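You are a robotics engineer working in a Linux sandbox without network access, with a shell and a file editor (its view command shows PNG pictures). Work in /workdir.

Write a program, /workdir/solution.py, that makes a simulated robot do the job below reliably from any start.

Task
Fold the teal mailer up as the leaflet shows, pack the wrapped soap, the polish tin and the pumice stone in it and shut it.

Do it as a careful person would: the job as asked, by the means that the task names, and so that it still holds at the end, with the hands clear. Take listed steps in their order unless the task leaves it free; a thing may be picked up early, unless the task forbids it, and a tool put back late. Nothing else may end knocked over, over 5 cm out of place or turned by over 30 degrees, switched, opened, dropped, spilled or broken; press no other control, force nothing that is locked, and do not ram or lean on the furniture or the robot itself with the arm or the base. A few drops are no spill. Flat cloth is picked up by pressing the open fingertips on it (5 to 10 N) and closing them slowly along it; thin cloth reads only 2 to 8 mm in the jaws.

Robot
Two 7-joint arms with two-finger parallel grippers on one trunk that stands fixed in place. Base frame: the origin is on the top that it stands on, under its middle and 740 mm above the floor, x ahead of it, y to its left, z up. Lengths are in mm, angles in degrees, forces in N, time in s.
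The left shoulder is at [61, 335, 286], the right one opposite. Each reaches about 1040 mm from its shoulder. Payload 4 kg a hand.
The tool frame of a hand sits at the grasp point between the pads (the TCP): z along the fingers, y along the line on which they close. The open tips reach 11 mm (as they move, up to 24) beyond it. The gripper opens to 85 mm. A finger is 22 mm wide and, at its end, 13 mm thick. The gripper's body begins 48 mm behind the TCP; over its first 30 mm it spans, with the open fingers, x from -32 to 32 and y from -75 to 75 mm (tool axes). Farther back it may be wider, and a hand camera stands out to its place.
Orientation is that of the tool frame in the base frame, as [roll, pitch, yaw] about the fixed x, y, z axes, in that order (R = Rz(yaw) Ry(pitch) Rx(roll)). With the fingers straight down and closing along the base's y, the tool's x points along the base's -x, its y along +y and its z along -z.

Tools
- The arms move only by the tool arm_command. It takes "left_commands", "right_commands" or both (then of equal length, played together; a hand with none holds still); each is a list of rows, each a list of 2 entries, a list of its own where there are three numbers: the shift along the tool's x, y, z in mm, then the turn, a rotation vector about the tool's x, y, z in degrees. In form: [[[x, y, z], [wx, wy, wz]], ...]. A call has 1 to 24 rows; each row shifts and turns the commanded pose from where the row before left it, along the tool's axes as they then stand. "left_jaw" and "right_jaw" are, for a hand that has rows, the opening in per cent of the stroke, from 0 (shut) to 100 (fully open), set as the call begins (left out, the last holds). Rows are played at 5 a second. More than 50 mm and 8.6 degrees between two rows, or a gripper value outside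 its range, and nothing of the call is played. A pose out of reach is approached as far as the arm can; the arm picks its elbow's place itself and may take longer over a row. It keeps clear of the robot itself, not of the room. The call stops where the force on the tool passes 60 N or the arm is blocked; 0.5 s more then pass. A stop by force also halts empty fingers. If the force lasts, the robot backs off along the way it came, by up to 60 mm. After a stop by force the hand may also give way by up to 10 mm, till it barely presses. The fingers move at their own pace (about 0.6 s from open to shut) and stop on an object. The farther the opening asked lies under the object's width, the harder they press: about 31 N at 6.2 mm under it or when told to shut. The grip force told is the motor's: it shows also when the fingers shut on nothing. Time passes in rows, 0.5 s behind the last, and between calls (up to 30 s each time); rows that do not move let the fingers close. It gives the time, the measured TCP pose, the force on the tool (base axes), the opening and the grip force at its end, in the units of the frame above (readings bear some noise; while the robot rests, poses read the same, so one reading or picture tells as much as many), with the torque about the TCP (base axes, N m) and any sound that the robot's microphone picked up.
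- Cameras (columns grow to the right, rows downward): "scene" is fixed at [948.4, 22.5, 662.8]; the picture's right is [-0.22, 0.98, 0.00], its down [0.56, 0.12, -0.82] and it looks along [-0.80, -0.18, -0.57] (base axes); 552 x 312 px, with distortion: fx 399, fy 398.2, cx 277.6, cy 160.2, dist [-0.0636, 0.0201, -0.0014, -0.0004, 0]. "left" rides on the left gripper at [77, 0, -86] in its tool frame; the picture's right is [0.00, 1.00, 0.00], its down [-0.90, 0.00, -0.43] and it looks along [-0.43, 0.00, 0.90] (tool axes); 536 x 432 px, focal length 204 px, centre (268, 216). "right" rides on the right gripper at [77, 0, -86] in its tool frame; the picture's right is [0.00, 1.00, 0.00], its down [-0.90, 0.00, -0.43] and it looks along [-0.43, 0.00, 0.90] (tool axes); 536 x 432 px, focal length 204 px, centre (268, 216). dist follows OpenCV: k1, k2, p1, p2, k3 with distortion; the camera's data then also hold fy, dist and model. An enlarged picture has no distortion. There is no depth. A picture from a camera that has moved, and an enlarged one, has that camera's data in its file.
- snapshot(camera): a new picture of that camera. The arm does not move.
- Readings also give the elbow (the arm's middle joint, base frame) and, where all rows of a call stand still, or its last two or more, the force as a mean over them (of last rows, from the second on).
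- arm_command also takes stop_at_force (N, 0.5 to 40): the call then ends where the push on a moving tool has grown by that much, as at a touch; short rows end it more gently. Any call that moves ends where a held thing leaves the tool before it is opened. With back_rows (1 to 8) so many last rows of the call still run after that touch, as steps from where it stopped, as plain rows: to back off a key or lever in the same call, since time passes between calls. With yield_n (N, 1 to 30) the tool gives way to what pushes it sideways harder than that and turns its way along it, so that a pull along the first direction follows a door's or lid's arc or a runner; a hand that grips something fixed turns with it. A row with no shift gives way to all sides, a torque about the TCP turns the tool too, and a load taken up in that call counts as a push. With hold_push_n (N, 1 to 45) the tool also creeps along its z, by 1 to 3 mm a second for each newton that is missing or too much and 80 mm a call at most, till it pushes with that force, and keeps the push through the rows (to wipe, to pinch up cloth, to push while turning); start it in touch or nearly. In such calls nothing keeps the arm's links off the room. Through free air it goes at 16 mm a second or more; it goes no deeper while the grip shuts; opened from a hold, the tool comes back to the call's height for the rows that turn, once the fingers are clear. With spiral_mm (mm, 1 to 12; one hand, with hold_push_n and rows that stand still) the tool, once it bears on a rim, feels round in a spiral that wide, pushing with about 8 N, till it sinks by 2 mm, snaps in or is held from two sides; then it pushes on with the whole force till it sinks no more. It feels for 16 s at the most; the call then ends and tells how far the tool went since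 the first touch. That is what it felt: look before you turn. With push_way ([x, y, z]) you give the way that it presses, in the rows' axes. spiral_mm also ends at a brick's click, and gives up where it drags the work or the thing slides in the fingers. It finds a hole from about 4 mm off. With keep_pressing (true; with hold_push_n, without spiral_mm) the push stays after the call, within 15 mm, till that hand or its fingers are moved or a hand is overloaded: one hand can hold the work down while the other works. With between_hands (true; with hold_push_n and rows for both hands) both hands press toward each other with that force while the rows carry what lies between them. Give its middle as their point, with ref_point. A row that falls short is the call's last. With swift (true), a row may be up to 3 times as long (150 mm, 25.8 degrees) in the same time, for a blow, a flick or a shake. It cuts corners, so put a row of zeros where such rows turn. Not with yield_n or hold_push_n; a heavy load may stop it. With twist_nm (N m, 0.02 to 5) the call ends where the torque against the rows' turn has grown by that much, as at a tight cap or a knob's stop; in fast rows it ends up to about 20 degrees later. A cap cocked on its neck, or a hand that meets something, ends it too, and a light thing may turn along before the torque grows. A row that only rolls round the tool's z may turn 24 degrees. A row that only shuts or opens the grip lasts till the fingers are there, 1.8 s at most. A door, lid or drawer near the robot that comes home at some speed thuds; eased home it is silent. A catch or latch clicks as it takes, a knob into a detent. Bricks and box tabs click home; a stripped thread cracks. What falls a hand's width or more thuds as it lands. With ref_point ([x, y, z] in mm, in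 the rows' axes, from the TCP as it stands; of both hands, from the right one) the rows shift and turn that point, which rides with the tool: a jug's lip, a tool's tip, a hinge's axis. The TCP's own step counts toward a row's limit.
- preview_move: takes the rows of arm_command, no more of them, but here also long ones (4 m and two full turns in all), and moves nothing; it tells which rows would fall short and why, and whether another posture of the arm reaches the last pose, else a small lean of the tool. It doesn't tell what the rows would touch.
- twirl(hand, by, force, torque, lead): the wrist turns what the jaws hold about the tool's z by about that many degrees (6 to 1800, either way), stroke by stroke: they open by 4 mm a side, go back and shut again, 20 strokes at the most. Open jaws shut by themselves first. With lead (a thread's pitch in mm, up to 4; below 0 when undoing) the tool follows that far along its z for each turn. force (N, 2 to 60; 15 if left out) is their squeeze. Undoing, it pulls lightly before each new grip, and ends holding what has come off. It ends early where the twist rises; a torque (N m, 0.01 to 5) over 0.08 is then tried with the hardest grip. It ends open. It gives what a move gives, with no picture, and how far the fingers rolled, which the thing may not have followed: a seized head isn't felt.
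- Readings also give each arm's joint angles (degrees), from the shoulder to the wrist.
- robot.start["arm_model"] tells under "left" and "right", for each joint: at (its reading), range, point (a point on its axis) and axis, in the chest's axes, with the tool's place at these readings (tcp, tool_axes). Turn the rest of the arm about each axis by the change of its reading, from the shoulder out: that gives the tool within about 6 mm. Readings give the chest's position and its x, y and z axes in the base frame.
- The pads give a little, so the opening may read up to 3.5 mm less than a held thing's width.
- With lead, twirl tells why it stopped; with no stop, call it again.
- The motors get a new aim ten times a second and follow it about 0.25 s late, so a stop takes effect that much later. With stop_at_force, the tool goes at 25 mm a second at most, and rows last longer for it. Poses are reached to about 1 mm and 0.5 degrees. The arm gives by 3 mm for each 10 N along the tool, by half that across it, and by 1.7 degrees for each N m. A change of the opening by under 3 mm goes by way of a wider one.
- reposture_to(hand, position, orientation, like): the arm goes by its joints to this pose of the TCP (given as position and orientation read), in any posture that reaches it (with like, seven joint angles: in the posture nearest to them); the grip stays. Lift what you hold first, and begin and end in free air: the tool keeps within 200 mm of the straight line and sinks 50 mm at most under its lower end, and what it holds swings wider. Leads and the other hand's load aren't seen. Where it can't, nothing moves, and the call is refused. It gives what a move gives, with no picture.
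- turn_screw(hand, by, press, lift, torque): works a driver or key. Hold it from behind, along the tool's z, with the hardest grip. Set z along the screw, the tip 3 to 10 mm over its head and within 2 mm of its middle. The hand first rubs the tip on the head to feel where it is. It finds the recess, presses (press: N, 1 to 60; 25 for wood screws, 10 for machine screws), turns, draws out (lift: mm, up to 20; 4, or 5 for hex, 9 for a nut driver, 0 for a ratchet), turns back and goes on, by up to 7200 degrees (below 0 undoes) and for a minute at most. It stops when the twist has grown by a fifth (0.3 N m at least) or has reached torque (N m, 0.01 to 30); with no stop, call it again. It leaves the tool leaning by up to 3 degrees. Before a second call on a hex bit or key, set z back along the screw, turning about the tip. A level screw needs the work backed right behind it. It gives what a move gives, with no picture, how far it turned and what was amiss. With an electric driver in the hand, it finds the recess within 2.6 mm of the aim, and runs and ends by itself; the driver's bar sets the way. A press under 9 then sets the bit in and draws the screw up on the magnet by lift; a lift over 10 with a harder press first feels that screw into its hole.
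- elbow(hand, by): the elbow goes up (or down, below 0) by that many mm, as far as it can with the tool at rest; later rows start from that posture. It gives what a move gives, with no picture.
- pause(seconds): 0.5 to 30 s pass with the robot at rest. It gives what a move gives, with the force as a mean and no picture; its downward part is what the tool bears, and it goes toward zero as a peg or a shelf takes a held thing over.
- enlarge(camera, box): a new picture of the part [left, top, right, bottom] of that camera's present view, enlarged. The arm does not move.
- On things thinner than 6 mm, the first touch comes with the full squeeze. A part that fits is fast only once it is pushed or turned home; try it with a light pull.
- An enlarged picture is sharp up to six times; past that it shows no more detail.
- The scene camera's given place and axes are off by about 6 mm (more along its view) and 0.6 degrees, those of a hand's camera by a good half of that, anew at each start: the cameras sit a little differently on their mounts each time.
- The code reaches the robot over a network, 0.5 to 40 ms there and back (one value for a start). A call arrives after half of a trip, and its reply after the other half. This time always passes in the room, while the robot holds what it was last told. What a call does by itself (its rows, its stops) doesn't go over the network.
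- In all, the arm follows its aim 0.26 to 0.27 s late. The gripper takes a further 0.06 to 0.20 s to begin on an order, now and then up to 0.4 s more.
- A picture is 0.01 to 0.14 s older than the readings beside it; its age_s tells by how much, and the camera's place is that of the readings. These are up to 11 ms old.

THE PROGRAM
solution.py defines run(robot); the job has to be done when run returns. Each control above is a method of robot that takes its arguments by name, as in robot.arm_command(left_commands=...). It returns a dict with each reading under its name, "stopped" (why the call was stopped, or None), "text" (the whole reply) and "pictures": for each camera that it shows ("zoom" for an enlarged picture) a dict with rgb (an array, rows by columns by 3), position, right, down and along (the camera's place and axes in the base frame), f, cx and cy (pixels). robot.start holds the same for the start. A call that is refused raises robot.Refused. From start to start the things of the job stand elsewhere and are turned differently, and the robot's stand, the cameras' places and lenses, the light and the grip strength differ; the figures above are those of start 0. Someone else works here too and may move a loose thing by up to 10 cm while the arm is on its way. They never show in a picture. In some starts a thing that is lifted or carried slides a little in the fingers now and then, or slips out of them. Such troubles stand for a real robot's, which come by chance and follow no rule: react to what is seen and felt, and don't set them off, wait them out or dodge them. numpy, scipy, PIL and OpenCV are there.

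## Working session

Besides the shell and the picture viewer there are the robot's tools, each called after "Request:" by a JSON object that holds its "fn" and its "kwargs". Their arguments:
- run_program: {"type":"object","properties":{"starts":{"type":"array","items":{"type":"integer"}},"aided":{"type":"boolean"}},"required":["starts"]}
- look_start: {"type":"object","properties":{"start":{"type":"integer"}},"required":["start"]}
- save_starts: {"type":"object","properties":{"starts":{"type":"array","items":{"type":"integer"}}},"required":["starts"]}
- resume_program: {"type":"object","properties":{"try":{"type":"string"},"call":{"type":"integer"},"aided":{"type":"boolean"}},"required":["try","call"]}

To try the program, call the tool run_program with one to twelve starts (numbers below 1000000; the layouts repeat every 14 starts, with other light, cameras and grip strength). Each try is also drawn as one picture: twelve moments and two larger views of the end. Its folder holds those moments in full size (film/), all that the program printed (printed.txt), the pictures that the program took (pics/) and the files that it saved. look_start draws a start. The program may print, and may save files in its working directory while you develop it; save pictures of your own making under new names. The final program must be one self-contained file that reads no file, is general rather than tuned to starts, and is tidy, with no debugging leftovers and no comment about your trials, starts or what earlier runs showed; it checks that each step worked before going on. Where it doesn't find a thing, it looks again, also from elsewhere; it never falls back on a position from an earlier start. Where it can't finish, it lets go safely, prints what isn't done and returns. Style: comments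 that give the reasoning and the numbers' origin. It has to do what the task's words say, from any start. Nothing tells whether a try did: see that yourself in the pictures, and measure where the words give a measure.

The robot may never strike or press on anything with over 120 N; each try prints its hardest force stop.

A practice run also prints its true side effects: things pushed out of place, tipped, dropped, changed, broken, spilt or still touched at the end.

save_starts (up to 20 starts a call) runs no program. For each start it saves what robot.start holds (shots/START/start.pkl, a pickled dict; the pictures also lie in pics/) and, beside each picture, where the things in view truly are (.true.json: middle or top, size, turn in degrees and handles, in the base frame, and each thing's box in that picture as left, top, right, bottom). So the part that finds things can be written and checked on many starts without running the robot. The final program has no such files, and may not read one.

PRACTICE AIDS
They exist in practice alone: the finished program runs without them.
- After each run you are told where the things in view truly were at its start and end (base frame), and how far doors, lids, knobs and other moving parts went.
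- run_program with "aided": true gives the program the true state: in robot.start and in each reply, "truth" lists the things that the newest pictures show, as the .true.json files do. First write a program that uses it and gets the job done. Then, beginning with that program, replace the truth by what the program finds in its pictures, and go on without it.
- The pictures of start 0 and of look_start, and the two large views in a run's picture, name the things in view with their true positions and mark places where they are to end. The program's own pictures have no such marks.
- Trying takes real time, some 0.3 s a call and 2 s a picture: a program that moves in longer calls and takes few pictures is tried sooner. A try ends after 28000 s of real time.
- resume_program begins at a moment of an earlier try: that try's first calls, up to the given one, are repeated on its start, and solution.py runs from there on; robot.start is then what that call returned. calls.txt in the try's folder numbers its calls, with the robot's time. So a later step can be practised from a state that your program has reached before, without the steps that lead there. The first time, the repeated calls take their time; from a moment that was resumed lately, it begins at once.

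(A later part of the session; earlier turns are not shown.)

```bash
cd /workdir; cat s/plan.py
```

```text
# ----------------------------------------------------------------- planning
# What hands and card keep clear of: its height, how much it leans away, the least margin, the margin beyond that which
# costs nothing, and the cost of coming closer than the least. The neighbours' boards are low, but rods up to 150 mm
# stand on them. Goods that are in the way can be set aside.
OBSTACLES = {
    "feet": (350, 0, 8, 25, np.inf), "mast": (900, 0, 8, 25, np.inf), "mast's foot": (95, 0, 5, 20, np.inf),
    "leaflets": (900, 0.4, 5, 20, np.inf), "boards": (35, 0, 3, 15, np.inf), "rods": (165, 0, 0, 25, 1.5),
    **{name: (18, 0, 3, 12, 1.2) for name in THINGS},
}
TOP, LEAN, LEAST, AMPLE, PRICE = np.array(list(OBSTACLES.values()), np.float32).T
LOAD = np.array([(-50, 50, -30, 30, -5, 45)])  # any of the goods in the jaws, as a box in the tool frame


def shortfall(margin, ample):
    """The cost of a margin: none if it is ample, 1 at 0, endless below."""
    return np.where(margin < 0, np.inf, np.maximum(0, 1 - margin / ample) ** 2)


def crowding(margins):
    return np.where(margins < 0, PRICE, np.minimum(PRICE / 2, 1) * np.maximum(0, 1 - margins / AMPLE) ** 2).sum(-1)


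def lowest(points):
    """All obstacles stand on the bench, so that only the lowest point over each spot counts."""
    return thinned(points[np.argsort(points[:, 2])], (10, 10, 1e4))


def stacked(poses):
    return np.array([p for p, _ in poses]), np.array([R for _, R in poses])


def arm_gap(a, b):
    """The distance between the middles of two arms, less their 50 mm radius. The grippers are left to hand_gap."""
    apart = size(a[..., :, None, :] - b[..., None, :, :])
    apart[..., -3:, -3:] = np.inf
    return apart.min((-1, -2)) - 100


def hand_gap(a, a_width, b, b_width):
    if size((a[0] - 80 * a[1][:, 2]) - (b[0] - 80 * b[1][:, 2])) > 290:
        return 30
    return min(gap(a, hull(a_width), skin(b, b_width)), gap(b, hull(b_width), skin(a, a_width)))


class Option:
    """One way for a hand to do a step. Each frame is a pose on the work, the opening, and the folds that it makes.

    The first frame is in free air. `grip` names the hold that the option takes, if any."""

    def __init__(self, frames, cost=0, choice=None, grip=None):
        self.frames, self.cost, self.choice, self.grip = frames, np.full(2, 1.0) * cost, choice, grip
        self.p, self.R = stacked([frame[0] for frame in frames])

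    def cloud(self):
        return lowest(np.vstack([skin(pose, width) for pose, width, _ in self.frames]))

    def at(self, places):
        return spread(places, self.p), spins(places)[:, None] @ self.R

    def poses(self, frame):
        return [frame.pose(pose) for pose, _, _ in self.frames]


def options(frames, cost, grip=lambda c: None, **choices):
    """An option for each combination of the choices; its frames, cost and grip are functions of the combination."""
    combinations = [SimpleNamespace(**dict(zip(choices, values))) for values in itertools.product(*choices.values())]
    return [Option(frames(c), cost(c), c, grip(c)) for c in combinations]


class Space:
    """What stands where, and which places, poses and paths have room."""

    def __init__(self, rig):
        self.rig, self.M, self.folds, self.things = rig, None, {}, {}
        self.grips, self.tried = dict.fromkeys(HANDS), []
        self.normal, self.edge, self.bare = U, np.inf, None
        self.beside = np.full(BENCH.shape + (len(OBSTACLES),), 999, np.float32)
        plate = np.maximum(MAST_PLATE[0, 0:4:2] - BENCH.xy, BENCH.xy - MAST_PLATE[0, 1:4:2]).max(-1)
        self.mark("feet", np.min([size(BENCH.xy - s[:2]) for s in rig.shoulder.values()], 0) - 50)
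        self.mark("mast", from_mast(lifted(BENCH.xy, 50)) - 22)
        self.mark("mast's foot", np.minimum(size(BENCH.xy) - 52, plate))
        # Until the bench has been looked at, the hands stay high and ahead.
        self.mark("leaflets", BENCH.xy[..., 0] - 170)
        self.mark("rods", -1)

    def mark(self, name, distance):
        self.beside[..., list(OBSTACLES).index(name)] = distance

    def note(self, name, frame):
        """Notes where one of the goods lies on the bench; None while it doesn't."""
        self.things[name] = frame
        self.mark(name, footprint(name, frame.inv(lifted(BENCH.xy, 0))) if frame else 999)

    def depth(self, points):
        """How far in from the bench's edge."""
        return self.edge - points[..., :2] @ self.normal[:2]

    def margins(self, points):
        z = np.float32(points[..., 2:])
        return np.maximum(BENCH.read(self.beside, points) + z * LEAN, z - TOP).min(-2, initial=999) - LEAST

    def card_margins(self, places, points):
        flat, raised = (self.margins(spread(places, lowest(points[(points[:, 2] < 6) == low]))) for low in (True, False))
        flat[:, :3] = np.maximum(flat[:, :3], AMPLE[:3] / 2)  # flat card slides under the robot's feet
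        return np.minimum(flat, raised)

    def arm(self, hand, p, R):
        return links(self.rig.shoulder[hand], p, R)

    def arm_margins(self, hand, p, R):
        """From the arm's limits, and between its links and the mast."""
        return np.stack([slack(self.rig.shoulder[hand], p, R), from_mast(self.arm(hand, p, R)).min(-1) - 78], -1)

    def rate(self, option, places):
        """What an option costs each hand at each place, from the arm's limits and from what stands around."""
        p, R = option.at(places)
        costs = np.array([shortfall(self.arm_margins(hand, p, R).min(1), 30).sum(1) for hand in HANDS])
        some = np.isfinite(costs).any(0)
        costs[:, some] += crowding(self.margins(spread(places[some], option.cloud)))
        return costs + option.cost[:, None]

    def regrasp(self, option):
        return np.array([0.25 * bool(option.grip and option.grip != self.grips[hand]) for hand in HANDS])[:, None]

    def places(self):
        """Where the mailer may be brought, cheapest first, with the cost of that. The flat blank can't be turned."""
        if self.folds.get("front", 0) < 45:
            places = self.M.row + table(range(-150, 151, 15), range(-150, 151, 15), [0])
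            costs = 0.8 + self.M.off(places) / 200
        else:
            depth, along, turn = table(range(20, 220, 13), range(-480, 481, 24), range(-60, 61, 15)).T
            centres = np.outer(self.edge - depth, self.normal) + np.outer(along, np.cross(Z, self.normal))
            places = np.column_stack([centres[:, :2], bearing(self.normal) + 90 + turn])
            costs = 0.35 + self.M.off(places) / 700
        return places[np.argsort(costs)], np.sort(costs)

    def choose(self, works, holds, give=5, overhang=0, shared=None, spacing=np.inf, reluctance=0):
        """The cheapest place of the mailer, hand, working option and holding option.

        The hand's body may push flaps aside by `give` mm, and the floor may jut over the bench's edge by `overhang`.
        The hold lasts for the first `shared` frames; the hands should be within `spacing` of each other in u."""
        rest = card(self.folds)
        moved = [state[size(state - rest) > 4] for state in (card({**self.folds, **folds}) for _, _, folds in works[0].frames)]
        moving, held = thinned(np.vstack(moved), 6), thinned(np.vstack([rest, *moved[:shared]]), 6)

        @functools.cache
        def fitting(option):
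            """What it costs on the card itself."""
            if option in works:
                gaps = [gap(pose, hull(width)[FINGERS:], card({**self.folds, **folds})) + give for pose, width, folds in option.frames]
                return shortfall(min(gaps) - 1.5, 5 + give) + 0.5 * self.tried.count(option.choice)
            return shortfall(gap(option.frames[-1][0], hull(option.frames[-1][1])[FINGERS:], held) - 1.5, 5)

        @functools.cache
        def together(work, hold):
            least = 30
            for pose, width, _ in sorted(work.frames[:shared], key=lambda frame: size(frame[0][0] - hold.p[-1]))[:5]:
                least = min(least, hand_gap(pose, width, *hold.frames[-1][:2])) if least > 6 else least
            return shortfall(least - 6, 20) + ((work.p[0, 0] - hold.p[-1, 0]) / spacing) ** 2

        def rated(group, places, limit):
            costs = np.full((len(group), 2, len(places)), np.inf)
            for i, option in enumerate(group):
                if option.cost.min() < limit:
                    costs[i] = self.rate(option, places) + self.regrasp(option)
                    costs[i] += fitting(option) if costs[i].min() < limit else np.inf
            return costs

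        best = SimpleNamespace(cost=np.inf)
        cheapest = sum(min(option.cost.min() for option in group) for group in (works, holds) if group)
        places, moves = self.places()
        batches = [(self.M.row, np.zeros(1))] + [(places[i:i + 400], moves[i:i + 400] + reluctance) for i in range(0, len(places), 400)]
        for places, base in batches:
            if base[0] + cheapest > best.cost - 0.15:
                break
            stays, support = base[0] == 0, self.depth(spread(places, CORNERS["floor"])).min(1) + overhang - 8
            base = base + shortfall(support, 14) + crowding(self.card_margins(places, moving if stays else np.vstack([rest, moving])))
            places, base = (values[base + cheapest < best.cost] for values in (places, base))
            if not len(places):
                continue
            limit = best.cost - base.min()
            work_costs = rated(works, places, limit) + base
            hold_costs = rated(holds, places, best.cost - work_costs.min())[:, ::-1] if holds and work_costs.min() < best.cost else 0 * base[None, None]
            bounds = work_costs.min(0) + hold_costs.min(0)
            for h, i in zip(*np.unravel_index(np.argsort(bounds, None)[:40], bounds.shape)):
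                if bounds[h, i] >= best.cost:
                    break
                hand, place = HANDS[h], self.M if stays else Frame(*places[i])
                if not holds:
                    best = SimpleNamespace(cost=bounds[h, i], place=place, hand=hand, work=works[work_costs[:, h, i].argmin()], hold=None)
                    break
                costs = work_costs[:, h, i, None] + hold_costs[:, h, i]
                for w, k in zip(*np.unravel_index(np.argsort(costs, None)[:300], costs.shape)):
                    if costs[w, k] >= best.cost:
                        break
                    cost = costs[w, k] + together(works[w], holds[k])
                    if cost < best.cost:
                        mine, theirs = self.arm(hand, *works[w].at(place.row)), self.arm(other(hand), *holds[k].at(place.row))
                        crossed = (theirs[0, -1, -1, 1] - mine[0, :shared, -1, 1]) * (1, -1)[h]
                        cost += shortfall(arm_gap(mine[0, :shared], theirs[0, -1]).min() - 10, 50) + max(0, crossed.max()) / 70
                    if cost < best.cost:
                        best = SimpleNamespace(cost=cost, place=place, hand=hand, work=works[w], hold=holds[k])
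        if best.cost == np.inf:
            raise Failed("there is no room for it")
        best.moving = moving
        return best

    def free(self, hand, path, width, care):
        """Whether a hand gets along a path with that share of its margins. Near the ends it may be as close to things as it is there."""
        rig, partner = self.rig, other(hand)
        poses = [rig.aim[hand]] + between(rig.aim[hand], path, 30, 10)
        p, R = stacked(poses)
        boxes = np.vstack([hull(width), LOAD]) if rig.loaded == hand else hull(width)
        points = np.vstack([skin_at(round(width)), *points_on(boxes[-1:])])

        def kept(margins, ample):
            margins = np.reshape(margins, (len(p), -1))
            near = [margins[end] - 2 + np.maximum(0, size(p - p[end]) - 100)[:, None] / 4 for end in (0, -1)]
            return (margins >= np.minimum(ample * care, np.minimum(*near))).all()

        if not (kept(self.arm_margins(hand, p, R), 5) and kept(self.margins(points @ R.transpose(0, 2, 1) + p[:, None]), 12)
                and kept(arm_gap(self.arm(hand, p, R), self.arm(partner, *rig.aim[partner])), 15)
                and (rig.loaded != hand or kept(self.depth(p), 25))):
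            return False
        cardboard = self.M.out(card(self.folds)) if self.M else np.zeros((0, 3))
        return kept([(gap(pose, boxes, cardboard), hand_gap(pose, width, rig.aim[partner], rig.width(partner))) for pose in poses], 15)

    def ways(self, hand, goal):
        """Paths to a pose: draw back, swing round the shoulder at some height, come in."""
        foot = self.rig.shoulder[hand] * (1, 1, 0)

        def raised(pose, height, backward):
            way = -pose[1][:, 2] if backward else Z
            return shifted(pose, way * max(0, height - pose[0][2]) / way[2])

        def polar(pose):
            p, R = pose
            around, camera = bearing(p - foot), bearing(R[:, 0] - R[:, 2] * R[2, 0] / (R[2, 2] - 1))
            lean = Rotation.from_matrix(R @ tool(camera).T).as_rotvec()
            return np.array([around, size((p - foot)[:2]), p[2], wrap(camera - around), *lean])

        yield [goal]
        for bulge, height, back, into in itertools.product((0, 80, -70, 170), (130, 190, 250, 320), (1, 0), (1, 0)):
            a, b = raised(self.rig.aim[hand], height, back), raised(goal, height, into)
            if not bulge:
                yield [a, b, goal]
            swing = []
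            for share in (0.2, 0.4, 0.6, 0.8):
                around, far, z, turn, *lean = polar(a) + share * (polar(b) - polar(a))
                swing.append((foot + heading(around) * (far + bulge * sn(180 * share)) + Z * z,
                              Rotation.from_rotvec(lean).as_matrix() @ tool(around + turn)))
            yield [a, *swing, b, goal]

    def travel(self, hand, poses, width=None):
        """Takes a hand through free air to the first of some poses, in a posture from which it can follow the rest."""
        rig, jaws = self.rig, None if width is None else {hand: width}
        paths = (path for care in (1, 0.3) for path in self.ways(hand, poses[0]) if self.free(hand, path, rig.width(hand) if width is None else width, care))
        path = next((path for path in itertools.islice(paths, 4) if rig.reaches(hand, path[:-1] or path)), [])
        if path[:-1]:
            rig.move({hand: path[:-1]}, jaws=jaws)
            rig.straighten(hand)
        if not (path and rig.reaches(hand, poses)):
            raise Failed(f"the {hand} hand finds no way")
        rig.move({hand: poses[:1]}, jaws=jaws)
        rig.settle(hand)
        rig.straighten(hand)

    def go_to_best(self, hand, places, height, costs):
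        """Takes a hand, upright and at that height, to the cheapest of some places that it finds a way to."""
        upright = Option([((Z * height, tool(0)), 85, {})])
        costs = costs + self.rate(upright, places)[HANDS.index(hand)]
        for _ in range(4):
            i = costs.argmin()
            if costs[i] == np.inf:
                break
            try:
                return self.travel(hand, upright.poses(Frame(*places[i])))
            except Failed:
                costs[Frame(*places[i]).off(places) < 90] = np.inf
        raise Failed(f"the {hand} hand finds no free place")

    def make_way(self, hand, poses, room=190):
        """Parks a hand, unless it is clear of the poses that the other one is about to take."""
        rig, partner = self.rig, other(hand)
        p, R = stacked([rig.aim[partner]] + between(rig.aim[partner], poses, 60, 30))
        theirs = cKDTree(np.vstack([p, *self.arm(partner, p, R)]))

        def distance(p, R):
            return theirs.query(np.concatenate([p[:, None], self.arm(hand, p, R)[:, 4:]], 1))[0].min(1)

        if distance(*stacked([rig.aim[hand]]))[0] > room and rig.aim[hand][0][2] > 100:
            return
        around, far, turn = table(range(-75, 76, 15), (370, 440, 510), (-60, 0, 60)).T
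        places = np.column_stack([rig.shoulder[hand][:2] + np.column_stack([far * cs(around), far * sn(around)]), around + turn])
        p = lifted(places[:, :2], 270)
        costs = 6 * np.maximum(0, 1 - distance(p, spins(places) @ tool(0)) / (room + 70))
        costs += (size(p - rig.aim[hand][0]) + abs(wrap(places[:, 2] - bearing(rig.aim[hand][1][:, 0])))) / 900
        if self.M:  # out of the scene camera's way
            sight = cKDTree(np.linspace(self.M.c, rig.robot.start["pictures"]["scene"]["position"], 30))
            costs += 0.6 * np.maximum(0, 1 - sight.query(p + 80 * Z)[0] / 220)
        self.go_to_best(hand, places, 270, costs)
```

```bash
cd /workdir; cat s/handle.py s/watch.py
```

```text
# ---------------------------------------------------------- holding and moving
def moved(frame, by):
    return shifted(frame[0], np.asarray(by, float)), *frame[1:]


def presses(**choices):
    """Holds with the shut fingers standing on flat card."""
    def frames(c):
        R = tool(c.camera, c.forward, c.side)
        on = tips_at((c.u, c.v, 3 - (SHUT @ R.T)[:, 2].min()), R, 0), 0, {}
        return [moved(on, 25 * Z), on]
    return options(frames, lambda c: (abs(c.forward) + abs(c.side)) / 100, lambda c: c, thickness=[0], **choices)


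def astride(c):
    """The frames that take a standing wall between the fingers, 35 mm deep."""
    R = tool(c.camera, c.forward, c.side)
    on = tips_at((c.u, c.v, 26 + 11 * abs(R[2, 0])), R, c.thickness)
    return [(shifted(on, -55 * R[:, 2]), 60, {}), (on, 60, {}), (on, c.thickness, {})]


def pinches(sides=(), frames=astride):
    """Holds on the front wall, and on the finished side walls."""
    def some(**choices):
        return options(frames, lambda c: (abs(c.forward) + abs(c.side)) / 100, lambda c: c, **choices)
    return (some(u=(-70, -35, 35, 70), v=[-56.5], camera=(0, 180), forward=[0], side=(0, -15, 15, -30, 30), thickness=[3])
            + some(u=[s * 100.3 for s in sides], v=(0, -20), camera=[-90], forward=(0, 15, 30), side=[0], thickness=[10]))


PITCHES = (0, -15, 15, -30, 30, -42, 42)  # how the hand may lean along a thing that it takes


def grasp(pitch, width, z=4):
    """In a thing's own frame: the fingers across it, their tips at that height once they are shut on it."""
    R = tool(0, 0, pitch)
    return tips_at((0, 0, 9), R, width)[0] + R[:, 2] * (9 - z - 11 * abs(R[2, 0])) / -R[2, 2], R


class Handler(Watch):
    """Takes holds, and moves the mailer and the goods about."""

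    def __init__(self, rig):
        super().__init__(rig)
        self.load, self.attempted, self.packed = None, None, {}

    def follow(self, hand, frames, mm, deg=3, **how):
        return self.rig.move({hand: [self.M.pose(frame[0]) for frame in frames]}, mm, deg, **how)

    def ease(self, hand, frames, mm, deg=3, **how):
        """Follows frames that fold card. A crease takes under 5 N, so that a greater push means a jam."""
        if not self.follow(hand, frames, mm, deg, stop_at_force=22, **how):
            raise Failed("the card jams")

    def sides(self):
        return [s for s in (1, -1) if ("inner", s) in self.locked]

    def let_go(self, *hands):
        for hand in hands:
            grip, self.grips[hand] = self.grips[hand], None
            if grip and grip.thickness:
                self.rig.bear(hand, 0)
                self.rig.jaws(hand, 44, 2)
                self.rig.shift(hand, -60 * self.rig.aim[hand][1][:, 2], mm=20)
                if "front" not in self.locked:
                    self.folds["front"] = 82
            elif grip:
                self.rig.shift(hand, 45 * Z, mm=15)

    def approach(self, hand, poses, width=None):
        """Takes a hand to the first of some poses, with the other one out of their way unless it holds the mailer."""
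        if self.grips[other(hand)]:
            return self.travel(hand, poses, width)
        self.make_way(other(hand), poses)
        try:
            self.travel(hand, poses, width)
        except Failed:
            self.make_way(other(hand), poses, room=330)
            self.travel(hand, poses, width)

    def hover(self, hand, option):
        """Brings a hand to an option's first frame and looks from there. False if the mailer is not where it was."""
        before = self.M
        self.approach(hand, option.poses(before), option.frames[0][1])
        self.look(hand)
        return before.off(self.M.row)[0] < 14

    def take(self, hand, option):
        """Takes an option's hold, unless the hand has it."""
        rig, grip = self.rig, option.grip
        if self.grips[hand] != grip:
            self.let_go(hand)
            if not self.hover(hand, option):
                return False
            self.grips[hand] = grip
            self.follow(hand, option.frames[:2], 15 if grip.thickness else 6)
            if grip.thickness:
                rig.jaws(hand, 0, 4)
                self.folds["front"] = 90
        if grip.thickness and not 0.45 * grip.thickness < rig.width(hand) < grip.thickness + 2.5:
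            raise Failed("the wall is not between the fingers")
        return True

    def route(self, goal, wish):
        """The first leg of the best way for the mailer to a place: cost, places, hand and hold. Another hand may do the second."""
        rest, flat = card(self.folds), self.folds.get("front", 0) < 45
        holds = presses(u=(-60, 0, 60), v=[0], camera=(0, -90, 180, 90), forward=(0, 25), side=(-25, 0, 25)) if flat else pinches(self.sides())
        holds = [o for o in holds if gap(o.frames[-1][0], hull(60)[FINGERS:], rest) > 3]

        def hindrance(places):
            margins = self.card_margins(places, rest)
            return np.where((margins < np.minimum(0, margins[0] - 2)).any(0), PRICE, 0).sum()

        def leg(start, end):
            places = start.toward(end)
            costs = np.array([self.rate(o, places).max(1) + (start is self.M) * self.regrasp(o)[:, 0]
                              - 0.25 * np.array([end is goal and wish == (hand, o.grip) for hand in HANDS]) for o in holds])
            k, h = np.unravel_index(costs.argmin(), costs.shape)
            return SimpleNamespace(cost=costs[k, h] + hindrance(places), places=places, hand=HANDS[h], hold=holds[k])

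        best = leg(self.M, goal)
        if best.cost > 1.2:
            places = self.places()[0]
            places = places[np.minimum(self.M.off(places), goal.off(places)) > 45]
            stops = (Frame(*row) for row in places[np.argsort(self.M.off(places) + goal.off(places))][:1500:3])
            stops = (stop for stop in stops if hindrance(self.M.toward(stop)) + hindrance(stop.toward(goal)) < best.cost - 0.5)
            for stop in itertools.islice(stops, 25):
                first = leg(self.M, stop)
                first.cost += 0.5 + leg(stop, goal).cost if first.cost < best.cost else 0
                best = min(best, first, key=lambda way: way.cost)
        if best.cost == np.inf:
            raise Failed("the mailer can't be brought to its place")
        return best

    def bring(self, leg):
        rig, hand, goal = self.rig, leg.hand, Frame(*leg.places[-1])
        self.let_go(other(hand))
        if not self.take(hand, leg.hold):
            return
        if leg.hold.grip.thickness:
            rig.bear(hand, 0)
            held = self.M.local(rig.aim[hand])
            path = [shifted(Frame(*row).pose(held), 3 * Z) for row in self.M.toward(goal)] + [goal.pose(held)]
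        else:  # Flat card follows the fingers that press on it by a good half of their way.
            rig.bear(hand, 30)
            path = [shifted(rig.aim[hand], (goal.c - self.M.c) * 1.7)]
        self.make_way(other(hand), path)
        rig.move({hand: path}, 14, 3)
        self.M = goal
        if not leg.hold.grip.thickness:
            self.let_go(hand)
        self.look(hand)

    def hold(self, hand, option, force):
        """Takes a hold and bears down on it. False if the mailer is not where it was."""
        taken = self.take(hand, option)
        if taken:
            self.rig.bear(hand, force)
        return taken

    def prepare(self, works, holds=(), force=15, **how):
        """Plans a step, clears its place, brings the mailer there and holds it. Gives the working hand, which is ready, and its choice."""
        for turn in range(12):
            plan = self.choose(works, holds, reluctance=0.1 * turn, **how)
            hand, holder = plan.hand, other(plan.hand)
            used = [spread(plan.place.row, points)[0] for points in (plan.moving, plan.work.cloud, *([plan.hold.cloud] if holds else []))]
            leg = None if plan.place is self.M else self.route(plan.place, (hand, plan.work.grip) if plan.work.grip else (holder, holds and plan.hold.grip))
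            if leg:
                used += list(spread(np.vstack([leg.places[1:], plan.place.row]), lowest(card(self.folds))))
            margins = dict(zip(OBSTACLES, self.margins(np.vstack(used))))
            blocking = min(THINGS, key=margins.get)
            if margins[blocking] < -2:
                self.set_aside(blocking, np.vstack(used))
            elif leg:
                self.bring(leg)
            else:
                self.attempted = plan.work.choice
                self.let_go(*[h for h, option in ((hand, plan.work), (holder, plan.hold)) if not option or option.grip != self.grips[h]])
                if not holds:
                    return hand, plan.work.choice
                if (self.hold(hand, plan.work, 0) and self.hold(holder, plan.hold, force) if plan.work.grip
                        else self.hold(holder, plan.hold, force) and self.hover(hand, plan.work)):
                    return hand, plan.work.choice
        raise Failed("the mailer does not come to rest at a good place")

    # ---- the goods
    def holds(self, point):
        return len(self.sides()) == 2 and all(abs(self.M.inv(point)[:2]) < (95, 55))

    def note(self, name, frame):
        """What lies in the mailer is noted in its frame, and goes along with it."""
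        self.packed.pop(name, None)
        if frame and self.holds(frame.c):
            self.packed[name] = Frame(*self.M.inv(frame.c)[:2], frame.yaw - self.M.yaw)
        super().note(name, None if name in self.packed else frame)

    def where(self, name):
        lying = self.packed.get(name)
        return Frame(*self.M.out(lying.c)[:2], self.M.yaw + lying.yaw) if lying else self.things[name]

    def picks(self, name, pitch):
        """The way to take a thing with the hand at that pitch, and the turns of its frame that look the same."""
        length, width, _ = THINGS[name]
        on = shifted(grasp(pitch, width), 7 * Z * (name in self.packed)), width + (12 if name in self.packed else 22), {}
        return Option([moved(on, 95 * Z), on], abs(pitch) / 70), table([0], [0], range(0, 360, 180 if length > width else 30))

    def best_picks(self, name):
        """For each pitch, the cost for each hand and the frame that goes with it."""
        frame, cardboard, found = self.where(name), self.M.out(card(self.folds)), {}
        self.mark(name, 999)
        for pitch in PITCHES:
            option, turns = self.picks(name, pitch)
            places = frame.row + turns
            costs = self.rate(option, places) + [shortfall(gap(option.poses(Frame(*row))[1], hull(option.frames[1][1])[FINGERS:], cardboard) - 2, 15)
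                                                 for row in places]
            found[pitch] = costs.min(1), [Frame(*row) for row in places[costs.argmin(1)]]
        self.note(name, frame)
        return found

    def spot(self, name, views, centre, far, height=0):
        """Looks for a thing within `far` mm of a point."""
        boxed = far < 40 and self.holds(centre)
        for view in views * boxed:  # what the walls hide is not missing
            walls = [self.M.out(corners) for panel, corners in zip(PANELS, folded(CORNERS, self.folds)) if panel in self.locked]
            view.open *= view.shadow(walls) == 0
        looks = [likeness(view, name, self.tints, boxed) for view in views]
        frame, score = find(views, looks, name, Chart(centre, far + 64, 4), self.near & (size(BENCH.xy - centre[:2]) < far), height + 3 * boxed)
        if score > 0.35:
            self.note(name, frame)
        return score > 0.35

    def pick(self, name, hand, pitch):
        """Takes up a thing. False if it has been moved so far that this has to be planned anew."""
        rig, (length, width, _), option = self.rig, THINGS[name], self.picks(name, pitch)[0]
        aimed = self.best_picks(name)[pitch][1][HANDS.index(hand)]
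        self.let_go(*HANDS)
        self.approach(hand, option.poses(aimed), option.frames[0][1])
        for height, far in ((35, 140), (0, 30)):
            if not self.spot(name, [self.snap(hand), self.zoom(aimed.c, 150)], aimed.c, far):  # glare may blind one camera
                self.seek(name)
                return False
            seen = self.where(name)
            seen = Frame(*seen.c[:2], aimed.yaw + (length > width) * wrap(2 * (seen.yaw - aimed.yaw)) / 2)
            if aimed.off(seen.row)[0] > 40:
                return False
            aimed, pose = seen, option.poses(seen)[1]
            rig.move({hand: [shifted(pose, Z * max(height, 22))]}, 20)
        if not rig.move({hand: [pose]}, 5, stop_at_force=10):
            raise Failed(f"the fingers came down on something at the {name}")
        rig.jaws(hand, 0, 4)
        self.note(name, None)
        rig.loaded, self.load = hand, (name, aimed, option)
        rig.shift(hand, 40 * Z, mm=12)
        self.check_load(name)
        return True

    def carries(self, name):
        return -7 < self.rig.width(self.rig.loaded) - THINGS[name][1] < 5

    def slid(self, name, view, pitch):
        """How far a held thing is from where it was to be gripped. Its near end shows against the teal floor under it."""
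        (p, R), (q, Q) = self.rig.pose(self.rig.loaded), grasp(pitch, THINGS[name][1])
        middle, along, steps = p - R @ Q.T @ q, R @ Q[0], np.arange(-22, 23)
        teal = sample(view.vote, view.project(middle + np.outer(THINGS[name][0] / 2 + steps, along))[None])[0] > 0
        return along * steps[teal.argmax()] * (teal[-1] and not teal[0])

    def check_load(self, name):
        if not self.carries(name):
            raise Failed(f"the {name} is not between the fingers")

    def unload(self):
        """After a failure: puts a held thing back where it was taken. One that has slipped out is looked for under the hand."""
        rig, hand, (name, frame, option) = self.rig, self.rig.loaded, self.load
        try:
            self.check_load(name)
            self.put(name, hand, option, frame)
        except Failed:
            if self.carries(name):
                raise
            rig.loaded = None
            self.note(name, Frame(*rig.aim[hand][0][:2], frame.yaw))
            self.seek(name)

    def put(self, name, hand, option, frame):
        poses = option.poses(frame)
        self.approach(hand, poses)
        self.set_down(name, hand, poses[1])
        self.note(name, frame)
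        self.rig.move({hand: poses[:1]}, 20)

    def set_down(self, name, hand, pose, spare=12):
        """Lowers a held thing till it touches, at most `spare` mm above its pose, and lets go. Gives that height."""
        rig = self.rig
        if not rig.move({hand: [shifted(pose, spare * Z)]}, 10, stop_at_force=6):
            raise Failed(f"the {name} comes down on something")
        self.check_load(name)
        rig.move({hand: [pose]}, 4, stop_at_force=6)
        rig.jaws(hand, THINGS[name][1] + 8)
        rig.loaded = None
        self.note(name, Frame(*pose[0][:2], bearing(np.cross(pose[1][:, 1], Z))))
        return max(0, rig.aim[hand][0][2] - pose[0][2])

    def seek(self, name):
        """Looks for a thing from all round its last place."""
        centre = self.where(name).c
        if not self.spot(name, self.round_trip(centre, 260), centre, 400):
            raise Failed(f"the {name} is not to be found")

    def set_aside(self, name, used):
        """Moves a thing to a free spot from which an upright hand can take it, away from the points that are `used`."""
        for _ in range(3):
            picks, frame, (length, width, _) = self.best_picks(name), self.where(name), THINGS[name]
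            cardboard = self.M.out(lowest(card(self.folds)))
            used = np.vstack([used, cardboard])
            roomy = ndimage.distance_transform_edt(self.bare & self.near) * BENCH.step > length / 2 + 4
            spots = BENCH.xy[::6, ::6][roomy[::6, ::6]]
            places = (np.column_stack([spots, 0 * spots[:, 0]])[:, None] + table([0], [0], range(0, 360, 45))).reshape(-1, 3)
            self.mark(name, 999)
            around = spread(places, lifted(outline(name) * (1, 1 + 50 / width), 5))  # with room for the fingers
            away, margins = cKDTree(used[:, :2]).query(around[..., :2])[0].min(1), self.margins(around)
            base = shortfall(away - 15, 130) + shortfall(margins[:, -len(THINGS):].min(1), 30) + crowding(margins) + frame.off(places * (1, 1, 0)) / 2000
            places, base = places[base < 3], base[base < 3]
            base += self.rate(self.picks(name, 0)[0], places).min(0)
            costs = np.array([self.rate(self.picks(name, pitch)[0], places) + picks[pitch][0][:, None] + base for pitch in PITCHES])
            self.note(name, frame)
            if costs.min(initial=np.inf) == np.inf:
                break
            k, h, i = np.unravel_index(costs.argmin(), costs.shape)
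            if self.pick(name, HANDS[h], PITCHES[k]):
                return self.put(name, HANDS[h], self.picks(name, PITCHES[k])[0], Frame(*places[i]))
        raise Failed(f"the {name} can't be set aside")


# ------------------------------------------------------------------ looking
class Watch(Space):
    """Keeps what is known of the mailer and the goods up to date."""

    def __init__(self, rig):
        super().__init__(rig)
        self.mounts, self.tints, self.views = {camera: np.zeros(6) for camera in (*HANDS, "scene")}, {}, []
        self.scene, self.near, self.locked = self.view("scene", rig.robot.start["pictures"]["scene"]), None, set()

    def view(self, camera, picture):
        return View(camera, picture, self.mounts[camera], self.rig.parts(camera))

    def snap(self, camera):
        return self.view(camera, self.rig.robot.snapshot(camera=camera)["pictures"][camera])

    def zoom(self, point, mm):
        """The scene camera's picture of so many mm round a point."""
        shape = np.array(self.scene.teal.shape[::-1])
        half = np.minimum(shape / 2, shape / shape[1] * mm * self.scene.f[0] / max(1, self.scene.depth(point)))
        middle = np.clip(self.scene.project(point), half, shape - half)
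        box = np.concatenate([middle - half, middle + half]).astype(int).tolist()
        return self.view("scene", self.rig.robot.enlarge(camera="scene", box=box)["pictures"]["zoom"])

    def peer(self, hand, target, turn, height):
        """A picture of a point, from as near as the hand gets to that side of it (0 is the far one)."""
        azimuth = bearing(target - self.rig.shoulder[hand]) + turn
        ideal = Frame(*(target + heading(azimuth) * (height - 130) / 2)[:2], azimuth)
        places = ideal.row + table(range(-300, 301, 30), range(-300, 301, 30), (-20, 0, 20))
        costs = ideal.off(places) / 200
        best = Frame(*places[(costs + self.rate(Option([((Z * height, tool(0)), 85, {})]), places)[HANDS.index(hand)]).argmin()])
        self.make_way(other(hand), [best.pose((Z * height, tool(0)))])
        self.go_to_best(hand, places, height, costs)
        return self.snap(hand)

    def round_trip(self, target, height):
        """Pictures of a point from three sides by each hand, and from the scene camera."""
        views = []
        for hand, turn in itertools.product(HANDS, (80, 0, -80)):
            with contextlib.suppress(Failed):
                views.append(self.peer(hand, target, turn * (1 if hand == "left" else -1), height + abs(turn) * 0.7))
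        return views + [self.snap("scene")]

    def survey(self):
        """Finds the blank, calibrates the cameras on it, and charts the bench and the goods."""
        def most_teal():
            teal = ndimage.uniform_filter(blend(self.views, [view.teal for view in self.views], BENCH, 0)[0], 260 // BENCH.step)
            teal[BENCH.xy[..., 0] < 60] = 0  # the leaflet, which is teal too, stands behind the mast
            return lifted(BENCH.xy.reshape(-1, 2)[teal.argmax()] if teal.max() > 0.1 else (300, 0), 0)

        self.views += [self.snap(camera) for camera in self.mounts]
        self.rig.unwind()
        self.views += self.round_trip(most_teal(), 205)
        # The cameras' tolerances are the robot's data: along the view they are worse.
        mounts = [(mount, np.array([6, 6, 10, 0.6, 0.6, 0.6]) * (1 if camera == "scene" else 0.6)) for camera, mount in self.mounts.items()]
        M, _, share = fit(self.views[-7:], search(self.views[-7:], most_teal(), {}, 130, range(0, 360, 10))[0], {}, 12, mounts=mounts)
        if share < 0.7:
            self.views = []
            raise Failed("the flat blank was not found")
        self.M = M
        self.tints = {camera: bench_tint([view for view in self.views if view.camera == camera], M) for camera in self.mounts}
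        self.normal, self.edge, self.bare, taken = bench_layout(self.views, self.tints, M)
        # The goods lie within reach of the blank. The leaflets stand in a row, 482 mm from the edge.
        self.near = (size(BENCH.xy - M.c[:2]) < 560) & (self.depth(BENCH.xy) > 15) & (self.depth(BENCH.xy) < 465)
        for name in THINGS:
            self.note(name, find(self.views, [likeness(view, name, self.tints) for view in self.views], name, BENCH, self.near)[0])
            its = footprint(name, self.things[name].inv(lifted(BENCH.xy, 0))) < 24
            taken, self.bare = taken & ~its, self.bare | its
        # A neighbour's board reaches to the back of the bench, also where the arms hide it.
        along = ((BENCH.xy @ np.cross(Z, self.normal)[:2] + 1200) / 6).astype(int)
        taken = ndimage.binary_opening(taken) & (self.depth(BENCH.xy) < 450)
        taken |= (np.bincount(along.ravel(), taken.ravel()) > 20)[along] & (self.depth(BENCH.xy) > 0)
        for name in ("boards", "rods"):
            self.mark(name, ndimage.distance_transform_edt(~taken) * BENCH.step - 2)
        self.mark("leaflets", 482 - self.depth(BENCH.xy))
        self.bare &= ~taken

    def look(self, *hands, states=({},)):
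        """Fits the mailer to new pictures. `states` are the folds that it may have by now, the expected ones first."""
        self.views = [self.snap(hand) for hand in hands] + [self.zoom(self.M.out((0, 40, 30)), 250)]
        expected = {**self.folds, **states[0]}

        def fitted(M, doubt):
            folds = likeliest(self.views, M, expected, states)
            return fit(self.views, M, folds, doubt, {name: 4 for name in folds if name not in self.locked})

        M, folds, share = fitted(self.M, 4)
        if share < 0.65:  # it may have been moved, by up to 100 mm
            guess = search(self.views, self.M.c, expected, 132, self.M.yaw + np.arange(-40, 41, 8))[0]
            M, folds, share = max((M, folds, share), fitted(guess, 8), key=lambda result: result[2])
        self.share = share
        if share < 0.5:
            raise Failed("the mailer is not to be made out")
        self.M, self.folds = M, folds

    def reassess(self):
        """After a failure the mailer may lie elsewhere, and any flap may stand at any angle. Looks from all round."""
        views, folds, angles = self.round_trip(self.M.out((0, 40, 0)), 260), self.folds, range(-35, 106, 7)
        changes = [[{"back": a, "lid": b} for a in angles[5:] for b in angles], [{"front": a} for a in angles[5:]], [{"tuck": a} for a in angles]]
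        for s in (1, -1):
            changes.append([{("outer", s): a, ("top", s): b, ("inner", s): b} for a in angles[5:-2] for b in angles[5:-2:2]])
            changes += [[{(flap, s): a} for a in angles] for flap in ("wing", "back ear", "front ear")]
        guess = search(views, self.M.c, folds, 132, self.M.yaw + np.arange(-40, 41, 8))[0]
        M = min((fit(views, frame, folds, 8)[0] for frame in (self.M, guess)), key=lambda frame: mismatch(views, frame, folds))
        for count in (2, len(changes)):  # the large panels first
            for states in changes[:count]:
                if not self.locked & set(states[0]):
                    folds = likeliest(views, M, folds, [{}, *states], 1)
            M, folds, share = fit(views, M, folds, 6, {name: 5 for name in folds if name not in self.locked})
        self.share = share
        if share > 0.4:
            self.views, self.M, self.folds = views, M, folds
```

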